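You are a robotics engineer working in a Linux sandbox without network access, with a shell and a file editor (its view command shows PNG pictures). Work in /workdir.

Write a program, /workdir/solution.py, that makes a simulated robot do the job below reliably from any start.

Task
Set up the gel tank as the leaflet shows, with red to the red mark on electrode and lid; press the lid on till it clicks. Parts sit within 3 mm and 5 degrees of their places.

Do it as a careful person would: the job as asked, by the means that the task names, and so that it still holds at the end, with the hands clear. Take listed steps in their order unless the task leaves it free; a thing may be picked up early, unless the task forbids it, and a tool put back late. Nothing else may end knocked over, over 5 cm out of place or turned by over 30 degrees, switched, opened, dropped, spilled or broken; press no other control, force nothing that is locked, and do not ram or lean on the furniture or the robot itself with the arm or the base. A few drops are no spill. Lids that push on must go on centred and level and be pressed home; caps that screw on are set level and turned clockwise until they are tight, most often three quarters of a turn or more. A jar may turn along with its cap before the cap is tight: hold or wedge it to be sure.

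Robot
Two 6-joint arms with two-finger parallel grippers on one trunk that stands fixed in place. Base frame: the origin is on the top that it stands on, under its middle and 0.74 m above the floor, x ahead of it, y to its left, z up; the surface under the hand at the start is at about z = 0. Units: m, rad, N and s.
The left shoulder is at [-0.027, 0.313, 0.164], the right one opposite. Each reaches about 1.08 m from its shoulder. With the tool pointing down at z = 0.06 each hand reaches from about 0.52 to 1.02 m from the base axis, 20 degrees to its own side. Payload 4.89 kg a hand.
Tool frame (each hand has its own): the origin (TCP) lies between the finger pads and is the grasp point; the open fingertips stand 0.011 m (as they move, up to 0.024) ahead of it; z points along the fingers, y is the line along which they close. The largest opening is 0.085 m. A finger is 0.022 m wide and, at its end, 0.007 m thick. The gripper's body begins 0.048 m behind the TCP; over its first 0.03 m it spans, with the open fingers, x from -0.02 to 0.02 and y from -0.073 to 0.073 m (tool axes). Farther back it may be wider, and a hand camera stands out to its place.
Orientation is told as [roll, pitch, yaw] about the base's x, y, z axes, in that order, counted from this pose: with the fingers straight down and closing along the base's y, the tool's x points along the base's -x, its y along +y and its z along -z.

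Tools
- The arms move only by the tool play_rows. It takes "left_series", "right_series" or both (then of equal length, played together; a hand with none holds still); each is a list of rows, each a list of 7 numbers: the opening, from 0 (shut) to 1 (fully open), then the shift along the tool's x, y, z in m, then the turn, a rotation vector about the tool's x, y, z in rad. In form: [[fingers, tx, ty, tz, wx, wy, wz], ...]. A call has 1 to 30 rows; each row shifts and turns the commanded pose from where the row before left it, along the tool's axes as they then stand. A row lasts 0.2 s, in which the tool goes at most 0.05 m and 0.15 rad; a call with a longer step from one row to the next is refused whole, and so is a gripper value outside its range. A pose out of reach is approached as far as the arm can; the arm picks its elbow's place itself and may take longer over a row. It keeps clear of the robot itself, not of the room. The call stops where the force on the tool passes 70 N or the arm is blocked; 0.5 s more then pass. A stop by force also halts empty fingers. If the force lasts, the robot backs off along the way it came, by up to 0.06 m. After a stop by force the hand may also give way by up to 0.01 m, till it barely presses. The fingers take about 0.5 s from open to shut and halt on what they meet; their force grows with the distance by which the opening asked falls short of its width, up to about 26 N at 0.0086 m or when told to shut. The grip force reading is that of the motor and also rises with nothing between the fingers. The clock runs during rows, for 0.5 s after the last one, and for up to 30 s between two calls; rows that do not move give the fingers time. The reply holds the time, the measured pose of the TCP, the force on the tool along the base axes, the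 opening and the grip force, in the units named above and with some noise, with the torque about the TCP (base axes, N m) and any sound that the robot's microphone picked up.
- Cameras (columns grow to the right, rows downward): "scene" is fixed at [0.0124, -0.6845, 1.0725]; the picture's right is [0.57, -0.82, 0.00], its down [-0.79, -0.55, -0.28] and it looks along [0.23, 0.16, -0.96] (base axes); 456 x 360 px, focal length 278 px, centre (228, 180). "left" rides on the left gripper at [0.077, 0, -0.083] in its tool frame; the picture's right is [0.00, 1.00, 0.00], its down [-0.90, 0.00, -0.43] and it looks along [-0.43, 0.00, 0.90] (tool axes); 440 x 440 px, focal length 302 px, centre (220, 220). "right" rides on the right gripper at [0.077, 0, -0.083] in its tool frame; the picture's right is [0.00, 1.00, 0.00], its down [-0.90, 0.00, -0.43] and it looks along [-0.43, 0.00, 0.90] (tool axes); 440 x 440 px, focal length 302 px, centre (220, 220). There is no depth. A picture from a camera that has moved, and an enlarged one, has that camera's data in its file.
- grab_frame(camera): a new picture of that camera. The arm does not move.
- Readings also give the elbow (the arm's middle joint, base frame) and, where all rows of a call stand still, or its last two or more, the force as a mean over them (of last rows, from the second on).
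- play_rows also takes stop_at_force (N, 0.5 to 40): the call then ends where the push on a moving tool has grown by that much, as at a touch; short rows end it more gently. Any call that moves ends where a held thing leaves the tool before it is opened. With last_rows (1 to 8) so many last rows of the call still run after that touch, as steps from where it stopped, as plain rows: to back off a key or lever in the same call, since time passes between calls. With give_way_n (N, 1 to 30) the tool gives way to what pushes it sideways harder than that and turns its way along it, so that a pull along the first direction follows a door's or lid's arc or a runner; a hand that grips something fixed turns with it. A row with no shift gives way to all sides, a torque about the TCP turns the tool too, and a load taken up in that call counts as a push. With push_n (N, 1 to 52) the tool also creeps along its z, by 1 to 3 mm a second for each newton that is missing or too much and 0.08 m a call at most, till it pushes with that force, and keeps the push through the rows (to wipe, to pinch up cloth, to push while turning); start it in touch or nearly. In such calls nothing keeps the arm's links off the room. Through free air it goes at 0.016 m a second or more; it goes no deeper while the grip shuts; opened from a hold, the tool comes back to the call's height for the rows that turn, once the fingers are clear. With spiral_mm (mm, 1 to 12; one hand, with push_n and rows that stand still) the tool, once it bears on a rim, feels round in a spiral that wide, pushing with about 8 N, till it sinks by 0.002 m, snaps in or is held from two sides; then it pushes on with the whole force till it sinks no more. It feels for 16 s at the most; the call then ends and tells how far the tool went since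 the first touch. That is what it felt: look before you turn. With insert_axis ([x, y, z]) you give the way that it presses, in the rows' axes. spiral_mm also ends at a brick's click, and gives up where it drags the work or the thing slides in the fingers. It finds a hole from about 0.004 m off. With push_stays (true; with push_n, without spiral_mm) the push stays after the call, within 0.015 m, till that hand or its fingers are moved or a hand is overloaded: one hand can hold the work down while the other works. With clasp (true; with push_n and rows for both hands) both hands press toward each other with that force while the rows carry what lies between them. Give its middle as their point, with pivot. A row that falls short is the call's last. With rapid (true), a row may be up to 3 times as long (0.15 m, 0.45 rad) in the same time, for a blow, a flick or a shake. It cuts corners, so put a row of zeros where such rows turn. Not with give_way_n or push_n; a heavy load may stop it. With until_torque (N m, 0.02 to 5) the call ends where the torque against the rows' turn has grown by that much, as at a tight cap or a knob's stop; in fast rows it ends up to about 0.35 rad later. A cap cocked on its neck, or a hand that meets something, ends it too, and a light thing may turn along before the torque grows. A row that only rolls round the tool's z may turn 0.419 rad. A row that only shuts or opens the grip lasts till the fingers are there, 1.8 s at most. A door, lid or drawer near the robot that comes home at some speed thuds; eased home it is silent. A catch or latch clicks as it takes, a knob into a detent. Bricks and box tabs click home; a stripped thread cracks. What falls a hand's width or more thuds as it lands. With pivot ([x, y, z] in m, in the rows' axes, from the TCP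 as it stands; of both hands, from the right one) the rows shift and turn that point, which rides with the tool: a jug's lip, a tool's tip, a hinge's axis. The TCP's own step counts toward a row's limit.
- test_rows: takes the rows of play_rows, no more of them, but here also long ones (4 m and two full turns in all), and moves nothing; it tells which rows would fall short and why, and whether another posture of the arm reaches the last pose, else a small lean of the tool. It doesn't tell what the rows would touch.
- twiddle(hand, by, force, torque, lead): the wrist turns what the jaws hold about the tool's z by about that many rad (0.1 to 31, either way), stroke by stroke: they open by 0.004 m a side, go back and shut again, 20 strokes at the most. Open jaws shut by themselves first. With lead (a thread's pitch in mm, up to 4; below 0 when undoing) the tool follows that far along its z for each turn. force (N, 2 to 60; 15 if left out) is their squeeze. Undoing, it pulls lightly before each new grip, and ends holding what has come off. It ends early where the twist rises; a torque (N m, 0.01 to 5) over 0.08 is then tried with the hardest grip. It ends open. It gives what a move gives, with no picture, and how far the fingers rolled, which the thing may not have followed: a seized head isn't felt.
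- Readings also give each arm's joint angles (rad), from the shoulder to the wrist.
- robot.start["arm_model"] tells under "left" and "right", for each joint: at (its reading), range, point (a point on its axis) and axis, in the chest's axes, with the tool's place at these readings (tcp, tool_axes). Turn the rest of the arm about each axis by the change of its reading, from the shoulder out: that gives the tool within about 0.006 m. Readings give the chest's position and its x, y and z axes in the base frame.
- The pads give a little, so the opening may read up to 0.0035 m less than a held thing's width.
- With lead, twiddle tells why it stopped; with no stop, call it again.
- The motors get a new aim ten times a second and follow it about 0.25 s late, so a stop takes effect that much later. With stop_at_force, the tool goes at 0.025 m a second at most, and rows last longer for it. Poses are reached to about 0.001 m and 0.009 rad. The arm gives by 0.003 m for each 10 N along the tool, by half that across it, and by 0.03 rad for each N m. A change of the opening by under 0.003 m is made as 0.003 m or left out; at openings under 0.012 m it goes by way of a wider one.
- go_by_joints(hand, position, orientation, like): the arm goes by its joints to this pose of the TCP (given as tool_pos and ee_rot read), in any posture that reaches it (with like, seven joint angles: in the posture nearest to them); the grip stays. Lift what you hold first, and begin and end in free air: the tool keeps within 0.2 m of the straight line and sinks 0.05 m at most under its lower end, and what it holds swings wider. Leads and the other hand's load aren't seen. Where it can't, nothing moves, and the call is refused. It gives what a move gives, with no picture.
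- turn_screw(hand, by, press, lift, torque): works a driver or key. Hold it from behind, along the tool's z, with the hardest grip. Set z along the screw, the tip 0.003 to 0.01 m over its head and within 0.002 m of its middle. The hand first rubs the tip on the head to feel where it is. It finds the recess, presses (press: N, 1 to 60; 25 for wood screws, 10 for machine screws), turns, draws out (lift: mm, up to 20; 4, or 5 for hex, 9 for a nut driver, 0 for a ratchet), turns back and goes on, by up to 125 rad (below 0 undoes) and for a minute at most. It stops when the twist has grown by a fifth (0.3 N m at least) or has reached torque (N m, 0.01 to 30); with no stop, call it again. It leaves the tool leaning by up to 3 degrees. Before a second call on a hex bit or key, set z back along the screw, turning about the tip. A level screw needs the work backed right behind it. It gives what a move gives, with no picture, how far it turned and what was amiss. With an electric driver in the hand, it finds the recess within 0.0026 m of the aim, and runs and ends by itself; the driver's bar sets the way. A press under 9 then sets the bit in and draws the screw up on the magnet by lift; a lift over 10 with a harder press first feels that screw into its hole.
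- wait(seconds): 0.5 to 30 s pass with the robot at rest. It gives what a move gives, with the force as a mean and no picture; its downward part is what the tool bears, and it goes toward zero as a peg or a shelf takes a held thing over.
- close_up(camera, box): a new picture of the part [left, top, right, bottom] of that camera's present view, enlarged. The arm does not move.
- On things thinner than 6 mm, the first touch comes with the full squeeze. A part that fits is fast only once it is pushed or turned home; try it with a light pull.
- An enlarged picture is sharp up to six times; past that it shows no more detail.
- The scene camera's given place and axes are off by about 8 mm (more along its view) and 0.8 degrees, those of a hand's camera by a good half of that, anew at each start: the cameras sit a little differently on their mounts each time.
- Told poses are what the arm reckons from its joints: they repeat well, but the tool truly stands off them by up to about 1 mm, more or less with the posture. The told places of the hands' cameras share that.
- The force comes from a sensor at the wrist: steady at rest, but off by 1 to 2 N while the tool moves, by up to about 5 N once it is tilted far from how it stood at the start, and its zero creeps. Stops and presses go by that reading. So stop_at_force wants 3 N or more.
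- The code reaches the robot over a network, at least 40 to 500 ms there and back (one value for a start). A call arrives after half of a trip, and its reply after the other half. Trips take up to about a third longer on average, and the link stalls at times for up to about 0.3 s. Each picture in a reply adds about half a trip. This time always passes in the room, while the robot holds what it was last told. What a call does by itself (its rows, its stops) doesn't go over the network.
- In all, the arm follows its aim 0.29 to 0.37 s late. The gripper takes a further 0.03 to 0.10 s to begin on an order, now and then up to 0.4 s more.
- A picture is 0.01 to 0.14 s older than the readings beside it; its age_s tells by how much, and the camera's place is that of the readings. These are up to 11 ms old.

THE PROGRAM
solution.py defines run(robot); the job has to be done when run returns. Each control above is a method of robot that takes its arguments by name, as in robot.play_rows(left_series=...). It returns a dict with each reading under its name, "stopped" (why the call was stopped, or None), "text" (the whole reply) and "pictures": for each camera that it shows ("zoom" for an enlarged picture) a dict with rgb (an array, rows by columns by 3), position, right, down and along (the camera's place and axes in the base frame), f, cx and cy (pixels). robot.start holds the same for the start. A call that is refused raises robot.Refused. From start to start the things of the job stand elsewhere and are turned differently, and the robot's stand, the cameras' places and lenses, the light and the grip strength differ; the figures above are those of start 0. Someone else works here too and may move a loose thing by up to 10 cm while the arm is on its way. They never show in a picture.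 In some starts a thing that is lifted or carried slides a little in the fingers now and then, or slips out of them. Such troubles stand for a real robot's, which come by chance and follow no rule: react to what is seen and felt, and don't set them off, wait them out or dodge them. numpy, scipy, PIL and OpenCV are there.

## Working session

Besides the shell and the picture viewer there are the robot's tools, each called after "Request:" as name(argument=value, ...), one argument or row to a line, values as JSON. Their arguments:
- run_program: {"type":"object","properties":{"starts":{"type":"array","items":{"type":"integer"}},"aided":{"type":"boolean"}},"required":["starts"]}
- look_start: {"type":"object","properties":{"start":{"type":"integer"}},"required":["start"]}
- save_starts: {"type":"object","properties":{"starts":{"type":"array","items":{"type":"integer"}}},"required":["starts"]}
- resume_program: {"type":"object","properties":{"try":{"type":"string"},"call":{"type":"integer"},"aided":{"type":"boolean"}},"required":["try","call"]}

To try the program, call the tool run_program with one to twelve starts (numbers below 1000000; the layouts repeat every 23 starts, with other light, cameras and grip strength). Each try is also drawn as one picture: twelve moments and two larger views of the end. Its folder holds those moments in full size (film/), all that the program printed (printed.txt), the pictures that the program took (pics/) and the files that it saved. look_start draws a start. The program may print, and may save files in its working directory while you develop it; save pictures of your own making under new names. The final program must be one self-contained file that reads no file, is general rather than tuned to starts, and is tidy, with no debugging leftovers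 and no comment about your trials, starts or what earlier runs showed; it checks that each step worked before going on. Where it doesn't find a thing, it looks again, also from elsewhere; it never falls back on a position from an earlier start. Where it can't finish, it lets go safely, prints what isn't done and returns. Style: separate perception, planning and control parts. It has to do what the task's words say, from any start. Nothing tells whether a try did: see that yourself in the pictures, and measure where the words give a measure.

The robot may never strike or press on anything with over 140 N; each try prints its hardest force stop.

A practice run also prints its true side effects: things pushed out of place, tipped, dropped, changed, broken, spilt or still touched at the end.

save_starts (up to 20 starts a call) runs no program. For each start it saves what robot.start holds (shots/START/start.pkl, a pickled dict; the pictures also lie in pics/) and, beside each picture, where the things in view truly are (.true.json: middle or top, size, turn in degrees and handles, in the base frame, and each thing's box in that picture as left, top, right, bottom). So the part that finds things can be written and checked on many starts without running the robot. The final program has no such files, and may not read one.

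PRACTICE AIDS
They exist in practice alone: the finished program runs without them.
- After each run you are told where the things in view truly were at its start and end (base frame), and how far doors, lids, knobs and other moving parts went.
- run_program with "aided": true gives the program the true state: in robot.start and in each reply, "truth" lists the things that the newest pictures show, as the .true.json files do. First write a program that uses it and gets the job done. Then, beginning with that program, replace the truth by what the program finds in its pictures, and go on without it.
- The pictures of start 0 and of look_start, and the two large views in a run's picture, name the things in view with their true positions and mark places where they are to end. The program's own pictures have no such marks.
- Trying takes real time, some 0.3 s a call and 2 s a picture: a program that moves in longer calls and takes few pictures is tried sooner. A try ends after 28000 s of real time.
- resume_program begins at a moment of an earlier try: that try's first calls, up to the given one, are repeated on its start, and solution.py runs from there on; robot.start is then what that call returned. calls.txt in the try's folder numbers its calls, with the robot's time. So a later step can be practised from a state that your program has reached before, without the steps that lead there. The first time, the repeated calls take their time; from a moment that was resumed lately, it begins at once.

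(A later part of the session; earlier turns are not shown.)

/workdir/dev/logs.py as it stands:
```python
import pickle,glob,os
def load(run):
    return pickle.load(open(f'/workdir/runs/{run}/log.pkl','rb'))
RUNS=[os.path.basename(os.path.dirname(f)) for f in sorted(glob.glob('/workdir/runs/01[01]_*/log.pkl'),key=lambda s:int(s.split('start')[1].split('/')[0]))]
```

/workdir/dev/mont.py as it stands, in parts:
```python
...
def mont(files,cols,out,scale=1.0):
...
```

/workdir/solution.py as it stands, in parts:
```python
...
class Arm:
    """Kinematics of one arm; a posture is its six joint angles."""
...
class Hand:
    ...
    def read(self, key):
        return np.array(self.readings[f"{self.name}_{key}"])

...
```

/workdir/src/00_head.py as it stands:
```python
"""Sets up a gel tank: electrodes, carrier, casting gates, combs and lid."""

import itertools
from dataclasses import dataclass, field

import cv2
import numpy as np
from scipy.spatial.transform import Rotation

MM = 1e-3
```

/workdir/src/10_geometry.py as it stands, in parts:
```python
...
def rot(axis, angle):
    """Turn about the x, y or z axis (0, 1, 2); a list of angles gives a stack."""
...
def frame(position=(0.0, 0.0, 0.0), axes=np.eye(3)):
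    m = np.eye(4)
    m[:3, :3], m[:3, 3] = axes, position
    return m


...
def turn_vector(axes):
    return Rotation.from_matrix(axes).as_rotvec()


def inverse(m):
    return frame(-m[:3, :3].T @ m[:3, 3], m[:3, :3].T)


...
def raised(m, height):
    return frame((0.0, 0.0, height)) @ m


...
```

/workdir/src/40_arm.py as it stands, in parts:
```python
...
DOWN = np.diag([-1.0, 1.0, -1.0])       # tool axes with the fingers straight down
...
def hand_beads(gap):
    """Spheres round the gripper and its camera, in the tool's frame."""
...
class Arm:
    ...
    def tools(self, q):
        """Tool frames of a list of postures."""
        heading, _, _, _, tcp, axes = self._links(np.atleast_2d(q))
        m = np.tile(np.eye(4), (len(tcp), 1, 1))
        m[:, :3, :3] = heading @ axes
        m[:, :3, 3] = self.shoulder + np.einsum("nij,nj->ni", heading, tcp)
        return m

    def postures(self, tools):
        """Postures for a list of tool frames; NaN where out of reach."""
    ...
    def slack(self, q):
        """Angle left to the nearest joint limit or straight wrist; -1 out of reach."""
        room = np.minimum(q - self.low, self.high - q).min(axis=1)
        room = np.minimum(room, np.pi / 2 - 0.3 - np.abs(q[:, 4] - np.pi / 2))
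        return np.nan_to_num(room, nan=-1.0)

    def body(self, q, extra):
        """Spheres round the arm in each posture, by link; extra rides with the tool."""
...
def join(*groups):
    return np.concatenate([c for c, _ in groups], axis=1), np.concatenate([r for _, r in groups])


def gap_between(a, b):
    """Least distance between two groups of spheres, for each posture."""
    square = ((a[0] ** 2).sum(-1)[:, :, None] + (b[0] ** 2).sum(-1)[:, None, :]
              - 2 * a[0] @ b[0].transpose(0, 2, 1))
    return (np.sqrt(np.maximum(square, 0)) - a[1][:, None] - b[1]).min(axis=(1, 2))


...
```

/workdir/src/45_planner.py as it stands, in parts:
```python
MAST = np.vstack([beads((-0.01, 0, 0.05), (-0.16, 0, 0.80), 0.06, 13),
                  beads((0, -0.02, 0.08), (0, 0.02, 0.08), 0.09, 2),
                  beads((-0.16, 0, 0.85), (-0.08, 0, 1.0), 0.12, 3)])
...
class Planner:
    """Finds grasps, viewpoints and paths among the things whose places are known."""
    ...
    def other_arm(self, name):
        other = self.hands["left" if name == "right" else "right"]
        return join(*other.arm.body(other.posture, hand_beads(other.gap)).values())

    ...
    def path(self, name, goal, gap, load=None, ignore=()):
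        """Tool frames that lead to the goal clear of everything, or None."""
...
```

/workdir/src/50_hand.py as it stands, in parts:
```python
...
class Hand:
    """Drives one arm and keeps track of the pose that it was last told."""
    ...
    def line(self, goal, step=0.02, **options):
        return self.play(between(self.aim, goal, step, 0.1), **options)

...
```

View /workdir/dev/m.png

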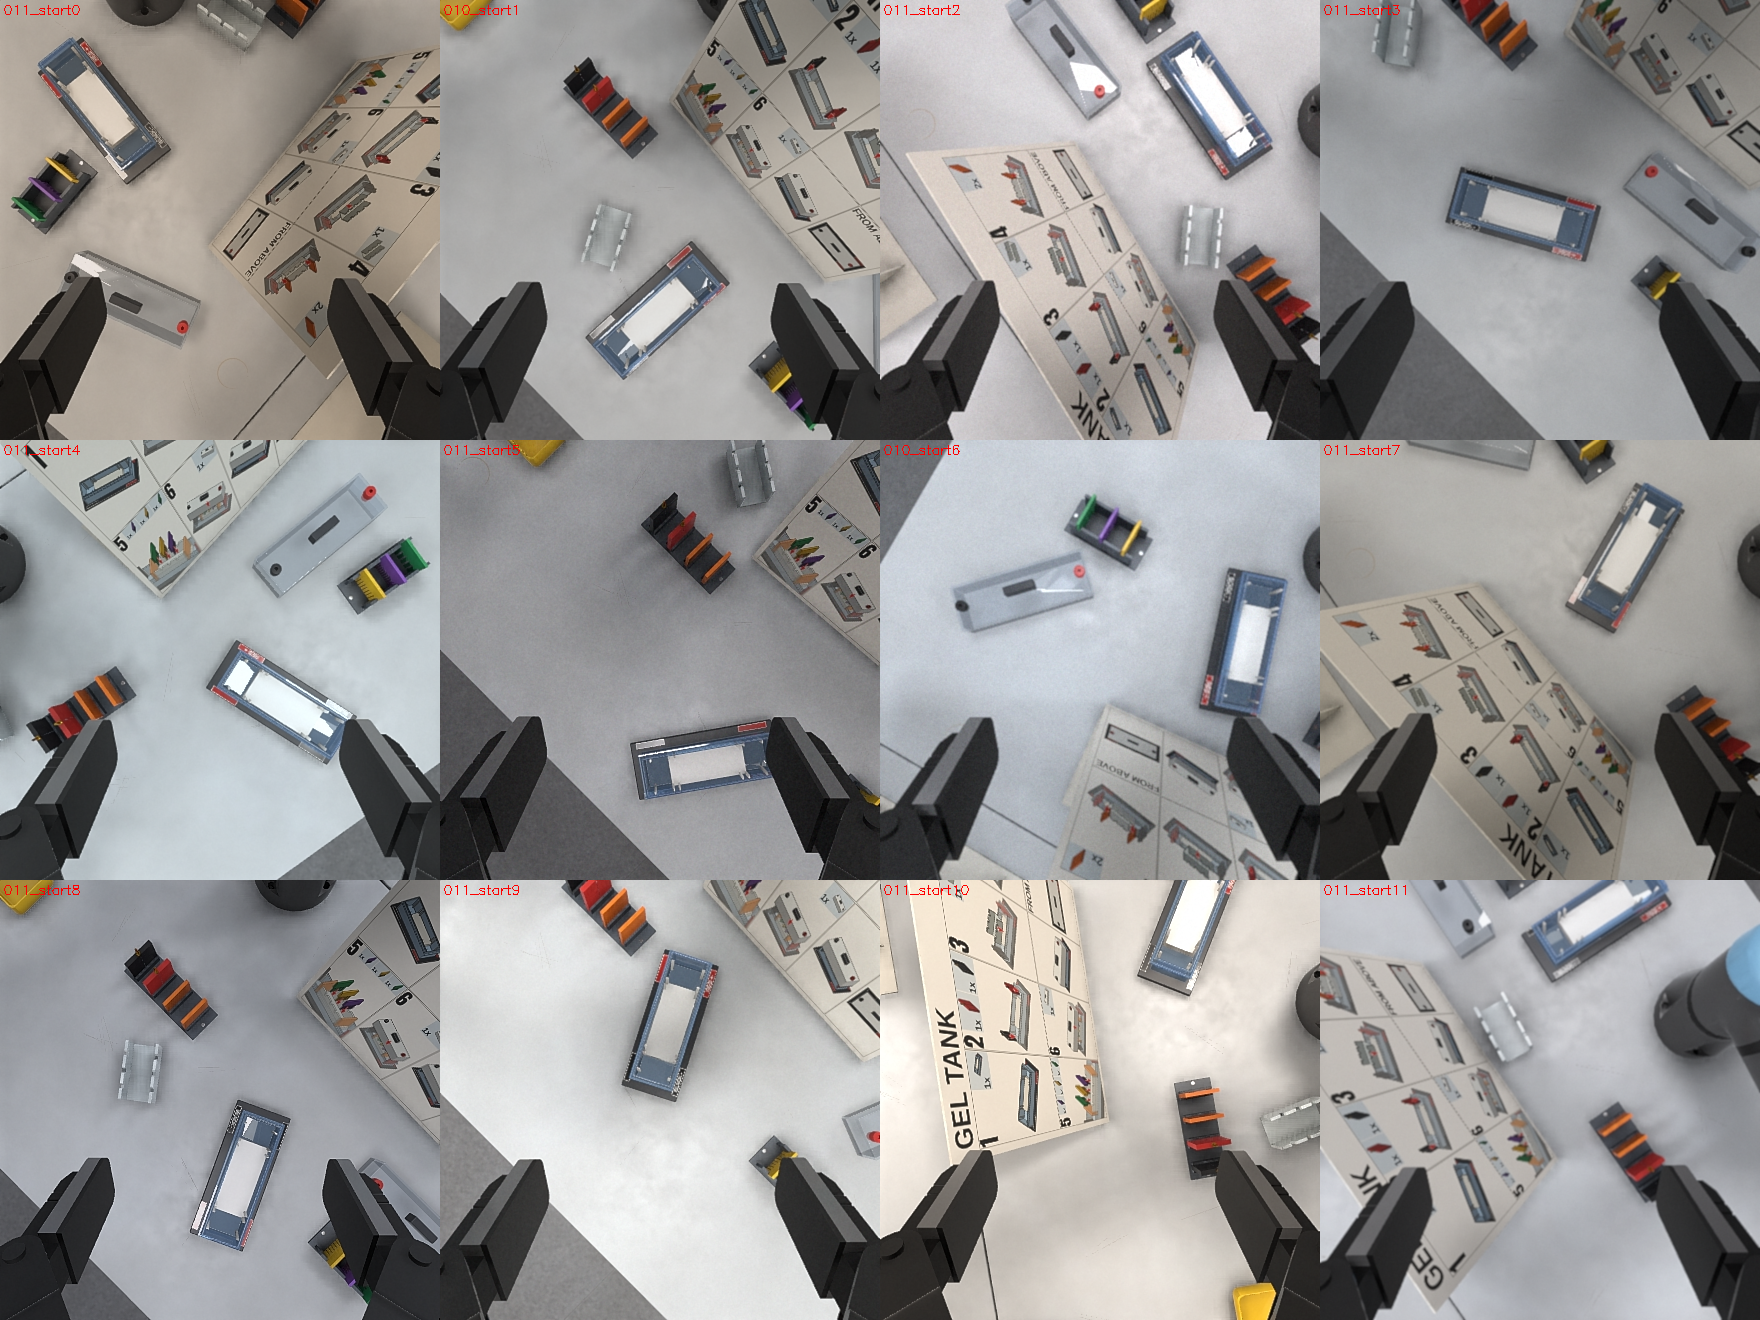

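```bash
cd /workdir && cat > dev/e4.py <<'E'

import pickle
def run(robot):
    readings=dict(robot.start);hands={n:Hand(robot,n,readings) for n in('left','right')}
    pl=Planner(hands,{});h=hands['right'];arm=h.arm;rng=np.random.default_rng(1);out=[]
    h.opening=.074;h.line(raised(h.aim,.05))
    def gaps(q):
        b=arm.body(q,hand_beads(.074));hand=b['hand'];plain=(hand[0][:,4:],hand[1][4:])
        return np.c_[gap_between(join(hand,b['wrist']),b['foot']),gap_between(hand,b['upper']),gap_between(plain,b['fore']),
            gap_between(join(hand,b['wrist'],b['fore'],b['upper']),(MAST[None,:,:3],MAST[:,3])),gap_between(join(hand,b['wrist'],b['fore'],b['upper']),pl.other_arm('right'))]
    quota=[260,60,40,100,60];n=0
    while sum(quota)>0 and n<60000:
        n+=1
        a=rng.uniform(-2,2.2);r=rng.uniform(.1,.7)if n%2 else rng.uniform(.1,.3)
        p=arm.shoulder*(1,1,0)+(r*np.cos(a),r*np.sin(a),rng.uniform(.04,.25))
        T=frame(p,rot(2,rng.uniform(-3.14,3.14))@rot(1,rng.uniform(-.8,.8))@DOWN)
        q=arm.postures(T)
        if arm.slack(q)[0]<.06: continue
        g=gaps(q)[0];k=int(np.argmin(g))
        if not -.01<g[k]<(.045 if k<3 else .09) or quota[k]<=0 or np.sort(g)[1]<g[k]+.02: continue
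        qs=np.linspace(h.posture,q[0],14)[1:]
        if gaps(qs[:-2]).min()<g[k]+.01 or arm.slack(qs).min()<.05: continue
        Ts=[h.aim]+list(arm.tools(qs))
        st=[inverse(a)@b for a,b in zip(Ts[:-1],Ts[1:])]
        rows=[[.87,*s[:3,3].tolist(),*turn_vector(s[:3,:3]).tolist()] for s in st]
        try: o=robot.test_rows(right_series=rows)
        except robot.Refused as e: print(e);continue
        quota[k]-=1;out.append((q[0],g,o['text']))
    pickle.dump(out,open('log.pkl','wb'));print(len(out),quota);print(out[0][2])
E
cat src/00_head.py src/10_geometry.py src/20_parts.py src/40_arm.py src/45_planner.py src/50_hand.py dev/e4.py > solution.py; cat dev/meas.py dev/m3.py dev/m4.py
```

```text
"""parametric multi-view edge fit, for measuring"""
import pickle,numpy as np,cv2
from scipy.spatial.transform import Rotation as Rot
from scipy.optimize import least_squares
from scipy.ndimage import map_coordinates
from mont import mont
class V:
    def __init__(s,P):
        s.rgb=P['rgb'];s.p=np.array(P['position']);R=np.array([P['right'],P['down'],P['along']]).T
        u,_,vt=np.linalg.svd(R);s.R=u@vt;s.f=P['f'];s.c=np.array([P['cx'],P['cy']])
        s.g=cv2.GaussianBlur(s.rgb.astype('f4'),(0,0),0.8)
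    def cam(s,q):
        dR=Rot.from_rotvec([q['rx'],q['ry'],q['rz']]).as_matrix()
        return s.p+s.R@np.array([q['tx'],q['ty'],q['tz']]),s.R@dR
    def proj(s,X,q):
        p,R=s.cam(q);d=(X-p)@R;n=d[...,:2]/d[...,2:]
        n=n*(1+q['k1']*(n**2).sum(-1,keepdims=True))
        return s.c+s.f*(1+q['df'])*n-0.5
CAL=dict(tx=0,ty=0,tz=0,rx=0,ry=0,rz=0,df=0,k1=0)
def world(X,q,n):
    c,s=np.cos(q[n+'a']),np.sin(q[n+'a'])
    return X@np.array([[c,s,0],[-s,c,0],[0,0,1]])+[q[n+'x'],q[n+'y'],0]
def rect(x0,x1,y0,y1,z,m=0.0015):
    return [((x0+m,y0,z),(x1-m,y0,z)),((x0+m,y1,z),(x1-m,y1,z)),((x0,y0+m,z),(x0,y1-m,z)),((x1,y0+m,z),(x1,y1-m,z))]
def samples(models,q,N=None):
    A=[];B=[];n=[]
    for name,fn in models.items():
        S=np.array(fn(q),float);A.append(world(S[:,0],q,name));B.append(world(S[:,1],q,name));n+=[name]*len(S)
    A=np.vstack(A);B=np.vstack(B)
    if N is None: N=np.maximum(3,(np.linalg.norm(B-A,axis=1)/0.002).astype(int))
    i=np.repeat(np.arange(len(A)),N);t=np.concatenate([(np.arange(k)+.5)/k for k in N])
    return A[i]+(B-A)[i]*t[:,None],(B-A)[i]/np.linalg.norm(B-A,axis=1)[i,None],N,np.array(n)[i]
def fit(views,models,q,free,ranges=(6,4,3,2,1.2,.8,.6),thr=2.5):
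    for rg in ranges:
        X,D,N,names=samples(models,q);obs=[]
        for v,which in views:
            u=v.proj(X,q);t=v.proj(X+D*1e-3,q)-u;t/=np.linalg.norm(t,axis=1)[:,None];n=t[:,::-1]*[1,-1]
            k=v.f/np.linalg.norm(X-v.p,axis=1)*1e-3
            ok=np.where((u>5).all(1)&(u<434).all(1)&np.isin(names,which))[0]
            if not len(ok):continue
            r=max(rg*np.median(k[ok]),2);s=np.arange(-np.ceil(r)-1,np.ceil(r)+1.01,0.5)
            pts=u[ok,None]+n[ok,None]*s[None,:,None]
            pr=sum(np.stack([map_coordinates(v.g[...,c],[pts[...,1]+o*t[ok,1:],pts[...,0]+o*t[ok,:1]],order=1,mode='nearest') for c in range(3)],-1) for o in(-1.5,0,1.5))/3
            g=np.linalg.norm(pr[:,2:]-pr[:,:-2],axis=2)/1.73;s=s[1:-1]
            j=np.argmax(g[:,1:-1],1)+1;I=np.arange(len(j));a,b,c=g[I,j-1],g[I,j],g[I,j+1]
            good=(b>thr)&(b>=a)&(b>=c);off=s[j]+0.25*(a-c)/(a-2*b+c-1e-6)
            ok=ok[good];obs.append((v,ok,u[ok]+n[ok]*off[good,None],n[ok],k[ok]))
        def res(x):
            qq={**q,**dict(zip(free,x))};X=samples(models,qq,N)[0]
            return np.concatenate([((v.proj(X[ok],qq)-m)*n).sum(1)/k for v,ok,m,n,k in obs])
        o=least_squares(res,[q[k] for k in free],loss='cauchy',f_scale=max(rg*0.2,0.12),x_scale=1e-3,max_nfev=15)
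        q.update(zip(free,o.x))
    print('n',len(o.fun),'median mm',np.median(np.abs(o.fun)).round(3),{k:round(float(q[k])*1e3,2) for k in free})
    return q
def draw(views,models,q,cols=4,sc=1,out='dev/m.png'):
    X,D,N,names=samples(models,q);ims=[]
    for v,which in views:
        im=cv2.resize(v.rgb[...,::-1],None,fx=sc,fy=sc,interpolation=cv2.INTER_CUBIC)
        for u in (v.proj(X[np.isin(names,which)],q)+.5)*sc-.5:
            if np.abs(u).max()<5000: cv2.circle(im,tuple((u*16).round().astype(int).tolist()),10,(0,255,0),-1,cv2.LINE_AA,4)
        ims.append(im)
    mont(ims,cols,out)
L5=[V(e['pic']) for e in pickle.load(open('runs/005_start1/log.pkl','rb'))]
L6=[V(e['pic']) for e in pickle.load(open('runs/006_start1/log.pkl','rb'))]
from ortho import *
import m1
q=pickle.load(open('dev/q2.pkl','rb'))
q.update(bz=.0115,pz=.025,w1=.0478,w0=.038,l0=.064,l1=.114,r1=.0523,r2=.0623,r3=.092,rt=.0017,ry0=.024,fz=.012)
def tank(q):
    S=[((s*q['pl'],-.018,q['pz']),(s*q['pl'],.018,q['pz'])) for s in(-1,1)]
    return S
def labels(q):
    S=[]
    for s in(-1,1):
        for t in(-1,1):
            S+=[((s*(q['l0']+.003),t*q['w1'],q['bz']),(s*(q['l1']-.003),t*q['w1'],q['bz']))]
            S+=[((s*l,t*.042,q['bz']),(s*l,t*.047,q['bz'])) for l in (q['l0'],q['l1'])]
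    return S
def far(q):
    return [((-.12,-q['bw'],q['bz']),(.12,-q['bw'],q['bz']))]
def ribs(q):
    S=[]
    for s in(-1,1):
        for r in('r1','r2','r3'):
            for e in(-1,1):
                S+=[((s*q[r]+e*q['rt'],-q['ry0'],.028),(s*q[r]+e*q['rt'],-q['ry0'],.043))]
    return S
import meas
w0=meas.world
meas.world=lambda X,q,n:w0(X,q,n[0])
M=dict(T=tank,Tl=labels,Tr=ribs,**m1.M)
vs=[(L5[i],['T','Tl']) for i in (1,3,9,11)]+[(L5[i],['T','Tl','Tr']) for i in (5,7)]+[(L6[i],['T','Tl']) for i in (1,3,5)]
fit(vs,M,q,'Tx Ty Ta pl pz l0 l1 w1 bz'.split(),ranges=(1.5,1,.6))
fit(vs+m1.vs,M,q,m1.cal+m1.P('KGEC')+'Tx Ty Ta pl pz l0 l1 w1 bz r1 r2 r3 rt df k1'.split(),ranges=(1.5,1,.6))
draw(vs[:9],M,q,3,1.4)
pickle.dump(q,open('dev/q3.pkl','wb'))
q.update(df=0,k1=0)
fit(vs+m1.vs,M,q,m1.cal+m1.P('KGEC')+'Tx Ty Ta pl pz l0 l1 w1 bz r1 r2 r3 rt'.split(),ranges=(1,.6))
pickle.dump(q,open('dev/q3.pkl','wb'))
mont([ortho(L5[7],q,'T',(0,-24,0),(1,0,0),(0,0,1),(40,125),(5,55),9,5),
 ortho(L5[7],q,'T',(0,0,q['bz']*1e3),(1,0,0),(0,1,0),(40,125),(5,55),9,5),
 ortho(L5[7],q,'T',(0,35.5,0),(1,0,0),(0,0,1),(40,125),(5,55),9,5),
 ortho(L5[9],q,'T',(-106,0,0),(0,1,0),(0,0,1),(-42,42),(5,55),9,5),
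 ortho(L5[11],q,'T',(109,0,0),(0,1,0),(0,0,1),(-42,42),(5,55),9,5),
 ortho(L5[3],q,'T',(0,0,48),(1,0,0),(0,1,0),(40,125),(-5,45),9,5)],2,'dev/m.png')
from ortho import *
q=pickle.load(open('dev/q3.pkl','rb'))
q.update(Lx=.652,Ly=.699,La=np.radians(1),hl=.023,hw=.006,hz=.064,ll=.111,lw=.037,lz=.05)
def lid(q): return rect(-q['hl'],q['hl'],-q['hw'],q['hw'],q['hz'],.002)
vs=[(L6[i],['L']) for i in (34,35)]
fit(vs,dict(L=lid),q,'Lx Ly La hl hw'.split(),ranges=(3,2,1.5,1,.6))
ims=[ortho(L6[35],q,'L',(0,0,50),(1,0,0),(0,1,0),(-5,120),(-10,45),6,5),
 ortho(L6[37],q,'L',(0,-37,0),(1,0,0),(0,0,1),(-5,120),(-3,55),6,5),
 ortho(L6[37],q,'L',(0,-6,0),(1,0,0),(0,0,1),(-5,120),(25,75),6,5),
 ortho(L6[35],q,'L',(0,0,60),(1,0,0),(0,1,0),(-5,120),(-20,20),6,5),
 ortho(L6[9],q,'C',(0,28,0),(1,0,0),(0,0,1),(-60,60),(-3,45),6,5) if 0 else ortho(L6[9],q,'C',(0,-28,0),(1,0,0),(0,0,1),(-60,60),(-3,45),6,5),
 ortho(L6[33],q,'K',(0,28,0),(1,0,0),(0,0,1),(-60,65),(-3,55),6,5),
 ortho(L6[27],q,'K',(-44.5,0,0),(0,1,0),(0,0,1),(-60,60),(-3,55),6,5),
 ortho(L6[17],q,'E',(0,28,0),(1,0,0),(0,0,1),(-60,60),(-3,58),6,5),
 ortho(L6[25],q,'G',(0,0,4),(1,0,0),(0,1,0),(-60,60),(-10,45),6,5),
 ortho(L6[31],q,'K',(0,0,4),(1,0,0),(0,1,0),(-40,80),(-10,45),6,5),
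 ]
mont(ims,2,'dev/m.png')
```

Request:
run_program(
  starts=[13],
  aided=true,
)

```text
start 13: the program ran to its end; ended at 156 s after 433 calls; force stops 0; side effects: none; picture: runs/012_start13/film.png
truly, at the start (base frame, m): gel tank middle [0.252, -0.55, 0.024], turned 100.0 degrees; gel carrier middle [0.118, -0.254, 0.018], turned -179.0 degrees; black electrode plate middle [0.34, -0.177, 0.038], turned -90.0 degrees; red electrode plate middle [0.34, -0.219, 0.038], turned -90.0 degrees; casting gate middle [0.34, -0.261, 0.025], turned -90.0 degrees; casting gate middle [0.34, -0.303, 0.025], turned -90.0 degrees; green well comb middle [0.23, -0.842, 0.028], turned -90.0 degrees; yellow well comb middle [0.23, -0.758, 0.028], turned -90.0 degrees; purple well comb middle [0.23, -0.8, 0.028], turned -90.0 degrees; safety lid middle [0.375, -0.795, 0.032], turned 90.0 degrees; gel tank leaflet middle [0.581, -0.598, 0.133], turned -95.0 degrees; crusted electrode middle [0.42, 0.2, 0.023], turned -90.0 degrees; scrap dish middle [0.29, 0.1, 0.013], turned -90.0 degrees
truly, at the end (base frame, m): gel tank middle [0.252, -0.55, 0.024], turned 100.0 degrees; gel carrier middle [0.118, -0.254, 0.018], turned -179.0 degrees; black electrode plate middle [0.34, -0.177, 0.038], turned -90.0 degrees; red electrode plate middle [0.34, -0.219, 0.038], turned -90.0 degrees; casting gate middle [0.34, -0.261, 0.025], turned -90.0 degrees; casting gate middle [0.34, -0.303, 0.025], turned -90.0 degrees; green well comb middle [0.23, -0.842, 0.028], turned -90.0 degrees; yellow well comb middle [0.23, -0.758, 0.028], turned -90.0 degrees; purple well comb middle [0.23, -0.8, 0.028], turned -90.0 degrees; safety lid middle [0.375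, -0.795, 0.032], turned 90.0 degrees; gel tank leaflet middle [0.581, -0.598, 0.133], turned -95.0 degrees; crusted electrode middle [0.42, 0.2, 0.023], turned -90.0 degrees; scrap dish middle [0.29, 0.1, 0.013], turned -90.0 degrees
432 [0, 48, 40, 0, 0]
every row is in reach
```

```bash
cd /workdir && python3 - <<'E'
import pickle,numpy as np,re
O=pickle.load(open('runs/012_start13/log.pkl','rb'))
print([o[2] for o in O if 'every' not in o[2]][:3])
for k,n in enumerate(('foot','upper','fore','mast','other')):
    S=sorted([(o[1][k],'every' in o[2],o[2]) for o in O if np.argmin(o[1])==k])
    print(n,' '.join(f"{g*1e3:.0f}{'+' if ok else 'X'}" for g,ok,t in S))
    print({m for g,ok,t in S for m in re.findall(r'row \d+: ([^;]*);',t)})
E
```

```text
["right hand would fall short: row 12, 13 (row 12: the arm would meet the robot's body; short by 0.017 m and 0.087 rad; no clear posture reaches the last pose from here)", 'right hand would fall short: row 13 (row 13: the arm would meet the other arm; short by 0.011 m and 0.017 rad; no clear posture reaches the last pose from here; it does with the tool turned by [0.017, 0.262, -0.017] rad about the base axes)', "right hand would fall short: row 13 (row 13: the arm would meet the robot's body; short by 0.003 m and 0.017 rad; no clear posture reaches the last pose from here; it does with the tool turned by [-0.105, -0.244, 0.0] rad about the base axes)"]
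foot -10X -10X -10X -10X -10X -10X -9X -9X -9X -8X -8X -8X -8X -7X -7X -6X -6X -6X -6X -6X -6X -6X -5X -5X -5X -5X -5X -4X -4X -4X -4X -4X -4X -4X -4X -3X -3X -3X -2X -2X -2X -2X -1X -1X -0X 0X 1X 1X 1X 2X 3X 3X 3X 3X 3X 3X 5X 6X 6X 7X 7X 7X 7X 8X 8+ 8X 8X 8X 8X 8+ 9X 9+ 9X 10X 10X 10X 10X 10X 10X 10X 11X 11X 11X 11X 12X 12X 12X 12X 12X 13X 13X 13X 14+ 14+ 14X 14X 15X 15X 15+ 15+ 15X 15X 16+ 16X 16X 16X 17X 17+ 17+ 17X 17X 18X 18+ 18+ 18+ 18+ 19+ 19X 19+ 19X 19+ 20+ 20+ 20X 20+ 21+ 21+ 21+ 21+ 21X 21+ 21+ 22+ 22X 22+ 22X 22+ 22+ 22X 22X 23X 23X 23+ 23+ 23X 24+ 24X 24X 24X 25X 25+ 25X 25+ 25+ 25X 26+ 26+ 26+ 27X 27+ 27+ 27+ 27+ 28+ 28+ 28X 28+ 29+ 29+ 29X 29+ 29+ 29X 29+ 29X 29X 30+ 30+ 30+ 30X 30+ 30+ 30+ 30+ 31+ 31+ 31+ 31+ 32+ 32+ 32+ 32+ 32+ 32+ 33+ 33+ 33+ 33+ 33+ 34+ 34+ 34+ 34+ 34+ 34+ 34+ 35+ 35+ 35+ 35+ 35+ 35+ 35+ 36+ 36+ 36+ 36+ 37+ 37+ 37+ 37+ 37+ 38+ 38+ 38+ 38+ 39+ 39+ 39+ 39+ 39+ 39+ 39+ 39+ 40+ 40+ 40+ 40+ 41+ 41+ 41+ 41+ 41+ 41+ 41+ 41+ 42+ 42+ 43+ 43+ 43+ 43+ 44+ 44+ 44+ 44+ 44+ 45+ 45+ 45+
{"the arm would meet the robot's body"}
upper -8X -8X -7X -7X -7X -6X -5X -4X -2X -2X -0X 7X
{"the arm would meet the robot's body"}
fore 
set()
mast -8+ -7X -7+ -7+ -6+ -4+ -2+ -2+ -1+ 1+ 1+ 1+ 1+ 1+ 1+ 2+ 4+ 5+ 5+ 6+ 6+ 7+ 7+ 8+ 8+ 9+ 10+ 11+ 12+ 12+ 12+ 12+ 13+ 13+ 13+ 14+ 14+ 17+ 17+ 17+ 18+ 18+ 18+ 19+ 19+ 21+ 21+ 22+ 24+ 24+ 24+ 25+ 26+ 26+ 28+ 29+ 30+ 31+ 32+ 32+ 32+ 32+ 33+ 33+ 33+ 34+ 34+ 36+ 36+ 38+ 38+ 38+ 42+ 42+ 43+ 43+ 44+ 45+ 46+ 46+ 50+ 50+ 52+ 53+ 53+ 54+ 55+ 57+ 58+ 59+ 59+ 59+ 63+ 67+ 69+ 73+ 73+ 77+ 80+ 81+
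{"the arm would meet the robot's body"}
other -10X -8X -8+ -7X -6X -5X -2X 3+ 3+ 3+ 7+ 7+ 8+ 9+ 15+ 17+ 18+ 18+ 19+ 20+ 20+ 21+ 22+ 23+ 24+ 25+ 30+ 32+ 32+ 34+ 35+ 40+ 41+ 45+ 46+ 47+ 51+ 52+ 53+ 53+ 57+ 58+ 62+ 63+ 63+ 65+ 65+ 69+ 70+ 71+ 72+ 74+ 74+ 74+ 75+ 75+ 82+ 84+ 86+ 86+
{'the arm would meet the other arm'}
```

```bash
cd /workdir && cat > dev/t3.py <<'E'
exec(open('solution.py').read())
np.set_printoptions(precision=3,suppress=True,linewidth=200)
O=pickle.load(open('runs/012_start13/log.pkl','rb'))
st=pickle.load(open('shots/13/start.pkl','rb'));arm=Arm('right',st)
O=[o for o in O if np.argmin(o[1])<2]
q=np.array([o[0] for o in O]);ok=np.array(['every' in o[2] for o in O]);g=np.array([o[1].min() for o in O])
b=arm.body(q,hand_beads(.074));H=join(b['hand'],b['wrist']);F=join(b['foot'],b['upper'])
D=np.linalg.norm(H[0][:,:,None]-F[0][:,None],axis=-1)-H[1][:,None]-F[1]
for i in np.argsort(-g):
    if (not ok[i] and g[i]>.014) or (ok[i] and g[i]<.022):
        a,c=np.unravel_index(D[i].argmin(),D[i].shape)
        p=(H[0][i,a]-arm.shoulder)@rot(2,q[i,0])
        print('+' if ok[i] else 'X',round(g[i]*1e3),'hand',a,'foot',c,p,q[i,1].round(2),O[i][2][28:60] if not ok[i] else '',O[i][2].split('short by')[-1][:8] if not ok[i] else '')
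E
python3 dev/t3.py
```

```text
X 30 hand 28 foot 10 [0.09  0.134 0.097] -0.33  row 13 (row 13: the arm would m  0.008 m
X 29 hand 16 foot 0 [ 0.085  0.046 -0.119] -0.32  row 13 (row 13: the arm would m  0.026 m
X 29 hand 12 foot 8 [ 0.098  0.153 -0.049] -0.59  row 13 (row 13: the arm would m  0.005 m
X 29 hand 23 foot 4 [ 0.051 -0.013  0.143] -0.83  row 13 (row 13: the arm would m  0.008 m
X 29 hand 23 foot 4 [ 0.077 -0.013  0.129] -0.64  row 13 (row 13: the arm would m  0.004 m
X 28 hand 28 foot 10 [0.076 0.134 0.115] -0.46  row 13 (row 13: the arm would m  0.006 m
X 27 hand 9 foot 1 [ 0.103  0.032 -0.074] -0.44  row 13 (row 13: the arm would m  0.007 m
X 25 hand 20 foot 8 [0.08  0.145 0.042] -0.88  row 13 (row 13: the arm would m  0.003 m
X 25 hand 28 foot 10 [0.061 0.134 0.116] -0.58  row 13 (row 13: the arm would m  0.008 m
X 25 hand 28 foot 10 [0.082 0.134 0.097] -0.38  row 13 (row 13: the arm would m  0.015 m
X 24 hand 28 foot 10 [0.054 0.134 0.119] -0.65  row 13 (row 13: the arm would m  0.01 m 
X 24 hand 23 foot 4 [ 0.058 -0.013  0.134] -0.77  row 13 (row 13: the arm would m  0.016 m
X 24 hand 16 foot 8 [0.083 0.147 0.031] -0.81  row 13 (row 13: the arm would m  0.012 m
X 23 hand 23 foot 4 [ 0.046 -0.013  0.139] -0.85  row 13 (row 13: the arm would m  0.011 m
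X 23 hand 8 foot 6 [0.089 0.068 0.065] -0.63  row 13 (row 13: the arm would m  0.003 m
X 23 hand 16 foot 7 [ 0.088  0.134 -0.007] -0.61  row 13 (row 13: the arm would m  0.019 m
X 22 hand 20 foot 6 [0.085 0.103 0.015] -1.01  row 13 (row 13: the arm would m  0.014 m
X 22 hand 12 foot 8 [0.09  0.162 0.05 ] -1.0  row 13 (row 13: the arm would m  0.012 m
X 22 hand 16 foot 8 [0.085 0.141 0.018] -0.8  row 13 (row 13: the arm would m  0.023 m
X 22 hand 23 foot 4 [ 0.056 -0.013  0.133] -0.78  row 13 (row 13: the arm would m  0.013 m
+ 22 hand 18 foot 8 [0.072 0.17  0.049] -0.6  
+ 21 hand 16 foot 8 [0.061 0.182 0.058] -1.2  
+ 21 hand 9 foot 4 [0.079 0.032 0.081] -1.12  
X 21 hand 13 foot 7 [ 0.099  0.129 -0.025] -0.8  row 12, 13 (row 12: the arm wou  0.026 m
+ 21 hand 9 foot 7 [ 0.102  0.117 -0.001] -0.8  
+ 21 hand 9 foot 5 [ 0.099  0.037 -0.019] -0.65  
+ 21 hand 10 foot 6 [ 0.102  0.08  -0.003] -0.81  
+ 21 hand 12 foot 4 [ 0.081 -0.012  0.084] -1.06  
+ 20 hand 8 foot 7 [0.076 0.112 0.077] -1.38  
X 20 hand 22 foot 8 [ 0.081  0.141 -0.021] -0.61  row 13 (row 13: the arm would m  0.025 m
+ 20 hand 14 foot 8 [ 0.095  0.187 -0.015] -0.75  
+ 20 hand 16 foot 6 [0.056 0.103 0.062] -0.86  
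+ 19 hand 16 foot 6 [0.046 0.099 0.071] -1.0  
X 19 hand 16 foot 8 [0.057 0.159 0.064] -1.08  row 13 (row 13: the arm would m  0.008 m
+ 19 hand 9 foot 4 [0.086 0.044 0.054] -0.97  
X 19 hand 23 foot 4 [ 0.013 -0.013  0.143] -1.08  row 13 (row 13: the arm would m  0.023 m
+ 19 hand 12 foot 8 [0.065 0.193 0.067] -1.14  
+ 18 hand 22 foot 8 [0.063 0.202 0.034] -0.69  
+ 18 hand 9 foot 8 [0.052 0.201 0.073] -1.15  
+ 18 hand 9 foot 4 [0.095 0.015 0.052] -0.69  
+ 18 hand 12 foot 4 [0.061 0.002 0.1  ] -1.15  
X 18 hand 6 foot 8 [ 0.116  0.143 -0.026] -0.86  row 12, 13 (row 12: the arm wou  0.013 m
X 17 hand 16 foot 0 [ 0.08   0.025 -0.115] -0.43  row 12, 13 (row 12: the arm wou  0.007 m
X 17 hand 22 foot 8 [0.067 0.178 0.046] -1.27  row 13 (row 13: the arm would m  0.01 m 
+ 17 hand 9 foot 5 [0.082 0.058 0.053] -0.97  
+ 17 hand 16 foot 4 [0.073 0.016 0.06 ] -0.79  
X 17 hand 12 foot 7 [ 0.096  0.128 -0.017] -0.65  row 13 (row 13: the arm would m  0.023 m
X 16 hand 8 foot 7 [0.085 0.138 0.06 ] -1.24  row 13 (row 13: the arm would m  0.007 m
X 16 hand 9 foot 8 [0.093 0.177 0.02 ] -1.07  row 12, 13 (row 12: the arm wou  0.01 m 
X 16 hand 16 foot 8 [0.072 0.16  0.039] -1.04  row 13 (row 13: the arm would m  0.015 m
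+ 16 hand 22 foot 6 [0.068 0.102 0.042] -0.56  
X 15 hand 9 foot 7 [ 0.087  0.123 -0.042] -0.58  row 12, 13 (row 12: the arm wou  0.013 m
X 15 hand 12 foot 6 [ 0.088  0.087 -0.037] -0.67  row 13 (row 13: the arm would m  0.016 m
+ 15 hand 22 foot 6 [0.067 0.072 0.042] -0.63  
+ 15 hand 9 foot 6 [0.092 0.068 0.021] -0.98  
X 15 hand 18 foot 8 [0.079 0.159 0.018] -0.81  row 13 (row 13: the arm would m  0.01 m 
X 15 hand 11 foot 8 [ 0.093  0.174 -0.015] -1.01  row 11, 12, 13 (row 11: the arm  0.015 m
X 14 hand 12 foot 7 [0.095 0.13  0.   ] -0.61  row 12, 13 (row 12: the arm wou  0.006 m
+ 14 hand 22 foot 8 [0.033 0.191 0.065] -1.06  
+ 14 hand 16 foot 6 [0.075 0.081 0.027] -0.65  
+ 9 hand 9 foot 8 [0.065 0.214 0.028] -0.65  
+ 8 hand 12 foot 6 [0.081 0.082 0.038] -1.05  
+ 8 hand 8 foot 6 [0.092 0.078 0.029] -0.39  
```

```bash
cd /workdir && python3 - <<'E'
import sys;sys.path.insert(0,'dev')
from logs import *;from mont import mont
import cv2
ims=[];ims2=[]
for r in RUNS:
    L=load(r)
    for l in L:
        im=l['pic']['rgb'][...,::-1].copy();cv2.putText(im,r,(3,14),0,.45,(0,0,255),1)
        if l['tag']=='lookz carrier': ims.append(im)
        if l['tag']=='lookz black electrode': ims2.append(im)
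mont(ims[:12]+ims2[:8],5,'dev/m.png',.85)
E
```

```text
(no output)
```

View /workdir/dev/m.png

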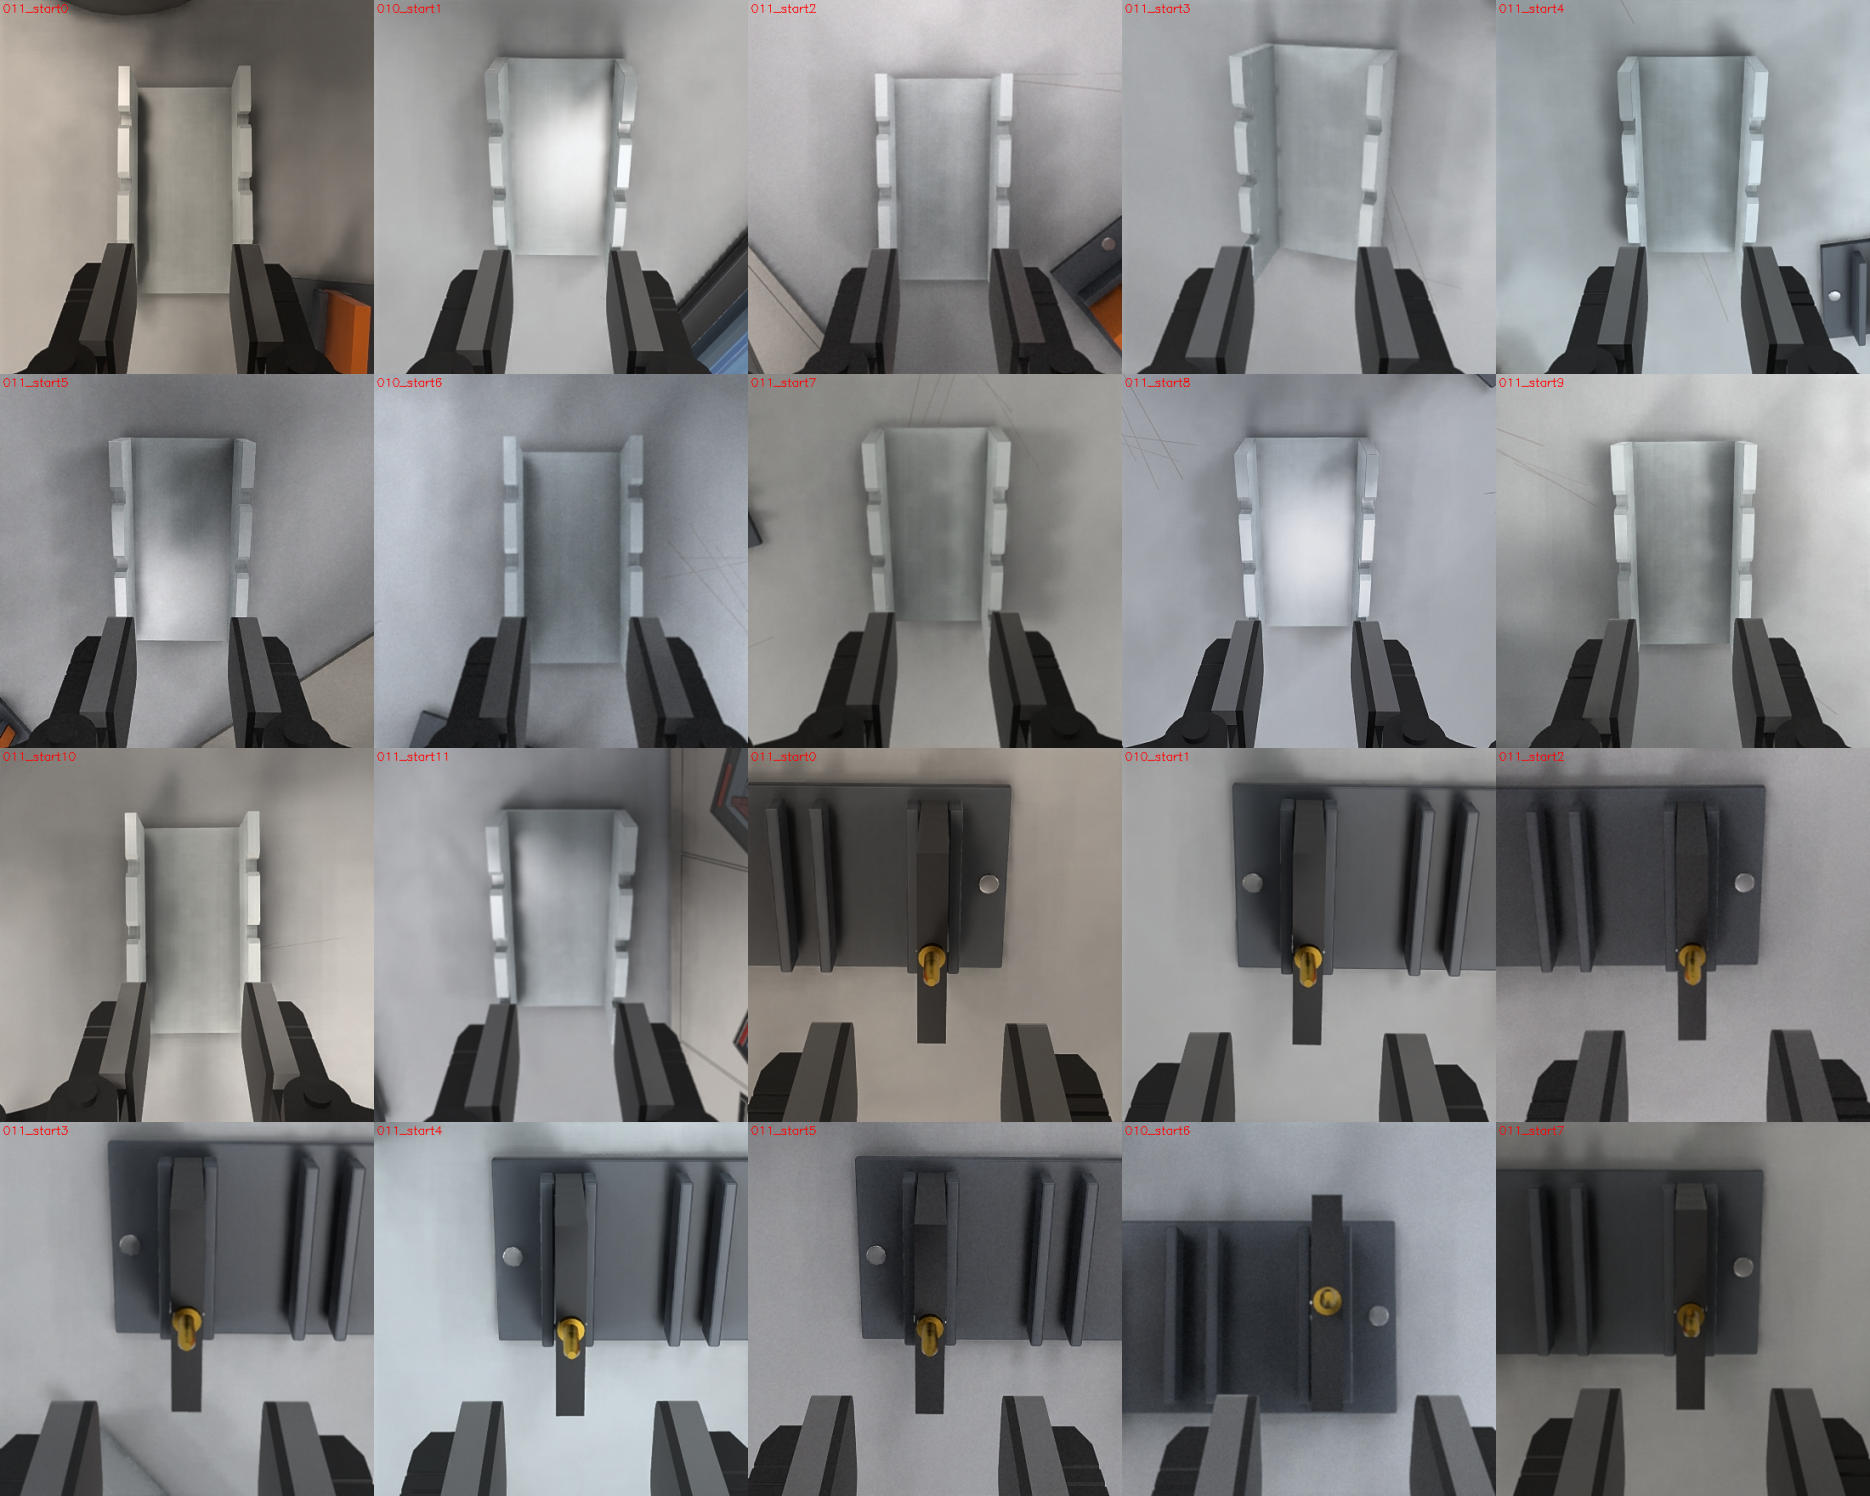

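```bash
cd /workdir && cat > dev/t4.py <<'E'
import sys;sys.path.insert(0,'dev')
from logs import *
exec(open('src/00_head.py').read()+open('src/10_geometry.py').read())
np.set_printoptions(precision=2,suppress=True,linewidth=200)
def white(rgb):
    a=cv2.GaussianBlur(rgb.astype('f4'),(0,0),2);g=np.log(a.mean(2)+5)
    busy=cv2.GaussianBlur(np.abs(g-cv2.GaussianBlur(g,(0,0),4)),(0,0),6)
    ok=(busy<np.percentile(busy,50))&(g>np.percentile(g,35))
    return np.median(a[ok],axis=0)
S={}
for r in RUNS:
    L=load(r);W=[white(l['pic']['rgb']) for l in L if l['tag'] in('survey','calib')]
    w=np.median(W,axis=0);print(r,w,[np.round(x/w,2).tolist() for x in W[:4]])
    for l in L:
        if l['tag'].startswith(('placed','look ','calib')):
            P=l['pic'];a=cv2.GaussianBlur(P['rgb'].astype('f4'),(0,0),1)/w
            hsv=cv2.cvtColor(a.astype('f4'),cv2.COLOR_RGB2HSV)[:250]
            m=(hsv[...,1]>.35)&(hsv[...,2]>.12)
            S.setdefault(r,[]).append(hsv[m][::7])
import matplotlib
E
python3 - <<'E'
s=open('/workdir/dev/t4.py').read().replace('import matplotlib','''im=np.zeros((len(S)*70,1440,3),np.uint8)
for i,(r,v) in enumerate(S.items()):
    v=np.vstack(v);H,_,_=np.histogram2d(1-v[:,1],(v[:,0]+30)%360,bins=(65,720),range=((0,.65),(0,360)))
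    im[i*70:i*70+65]=cv2.resize(np.clip(np.log1p(H)*50,0,255).astype('u1'),(1440,65))[...,None]
for h in range(-30,330,15): cv2.putText(im,str(h),((h+30)*4,12),0,.35,(0,255,255));im[:,(h+30)*4,1]=90
cv2.imwrite('dev/m.png',im)''')
open('/workdir/dev/t4.py','w').write(s)
E
python3 dev/t4.py
```

```text
011_start0 [172.49 162.3  150.84] [[0.9900000095367432, 0.9900000095367432, 0.9800000190734863], [0.9300000071525574, 0.9300000071525574, 0.9399999976158142], [1.0099999904632568, 1.0099999904632568, 1.0199999809265137], [0.949999988079071, 0.949999988079071, 0.9599999785423279]]
010_start1 [171.11 170.48 169.24] [[1.0, 1.0, 1.0], [1.090000033378601, 1.100000023841858, 1.100000023841858], [1.0399999618530273, 1.0399999618530273, 1.0399999618530273], [1.0, 1.0, 1.0]]
011_start2 [204.19 200.76 201.64] [[1.0199999809265137, 1.0099999904632568, 1.0], [1.0199999809265137, 1.0199999809265137, 1.0199999809265137], [1.0, 1.0, 1.0099999904632568], [1.0, 1.0, 1.0]]
011_start3 [169.05 171.07 173.49] [[0.949999988079071, 0.949999988079071, 0.949999988079071], [1.0199999809265137, 1.0199999809265137, 1.0199999809265137], [1.0299999713897705, 1.0199999809265137, 1.0099999904632568], [0.9800000190734863, 0.9800000190734863, 0.9800000190734863]]
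011_start4 [195.86 205.2  209.65] [[0.9700000286102295, 0.9700000286102295, 0.9700000286102295], [1.0, 1.0, 1.0], [1.0, 1.0, 1.0], [1.0099999904632568, 1.0099999904632568, 1.0199999809265137]]
011_start5 [150.76 150.75 153.7 ] [[0.9800000190734863, 0.9800000190734863, 0.9800000190734863], [1.0099999904632568, 1.0199999809265137, 1.0199999809265137], [1.0099999904632568, 1.0099999904632568, 1.0099999904632568], [1.0499999523162842, 1.0499999523162842, 1.0499999523162842]]
010_start6 [183.78 189.12 196.21] [[1.0800000429153442, 1.0800000429153442, 1.0800000429153442], [0.9800000190734863, 0.9800000190734863, 0.9900000095367432], [1.0199999809265137, 1.0299999713897705, 1.0299999713897705], [0.9700000286102295, 0.9800000190734863, 0.9800000190734863]]
011_start7 [173.72 171.29 166.09] [[0.9700000286102295, 0.9599999785423279, 0.949999988079071], [0.9300000071525574, 0.9300000071525574, 0.9399999976158142], [1.0800000429153442, 1.0800000429153442, 1.0800000429153442], [1.0299999713897705, 1.0299999713897705, 1.0299999713897705]]
011_start8 [160.06 162.98 169.56] [[1.0, 1.0, 1.0], [1.0099999904632568, 1.0099999904632568, 1.0099999904632568], [1.0099999904632568, 1.0099999904632568, 1.0099999904632568], [1.0, 1.0, 1.0]]
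011_start9 [225.16 226.39 225.6 ] [[1.0, 1.0, 1.0], [0.9800000190734863, 0.9800000190734863, 0.9700000286102295], [1.0800000429153442, 1.0800000429153442, 1.0800000429153442], [1.0499999523162842, 1.0499999523162842, 1.0399999618530273]]
011_start10 [215.17 208.15 199.61] [[1.059999942779541, 1.059999942779541, 1.0499999523162842], [0.9300000071525574, 0.9300000071525574, 0.9300000071525574], [1.0399999618530273, 1.0399999618530273, 1.0399999618530273], [0.9599999785423279, 0.9599999785423279, 0.9599999785423279]]
011_start11 [190.7  192.66 198.01] [[0.9800000190734863, 0.9700000286102295, 0.949999988079071], [0.9900000095367432, 0.9900000095367432, 0.9900000095367432], [1.0099999904632568, 1.0099999904632568, 1.0099999904632568], [1.0199999809265137, 1.0199999809265137, 1.0199999809265137]]
011_start12 [156.79 169.2  177.36] [[0.9900000095367432, 0.9900000095367432, 0.9800000190734863], [1.0399999618530273, 1.0499999523162842, 1.0499999523162842], [1.0099999904632568, 1.0099999904632568, 1.0199999809265137], [1.059999942779541, 1.059999942779541, 1.059999942779541]]
011_start13 [152.42 151.67 150.1 ] [[1.0700000524520874, 1.059999942779541, 1.059999942779541], [1.0299999713897705, 1.0299999713897705, 1.0299999713897705], [1.100000023841858, 1.100000023841858, 1.100000023841858], [0.9200000166893005, 0.9200000166893005, 0.9300000071525574]]
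```

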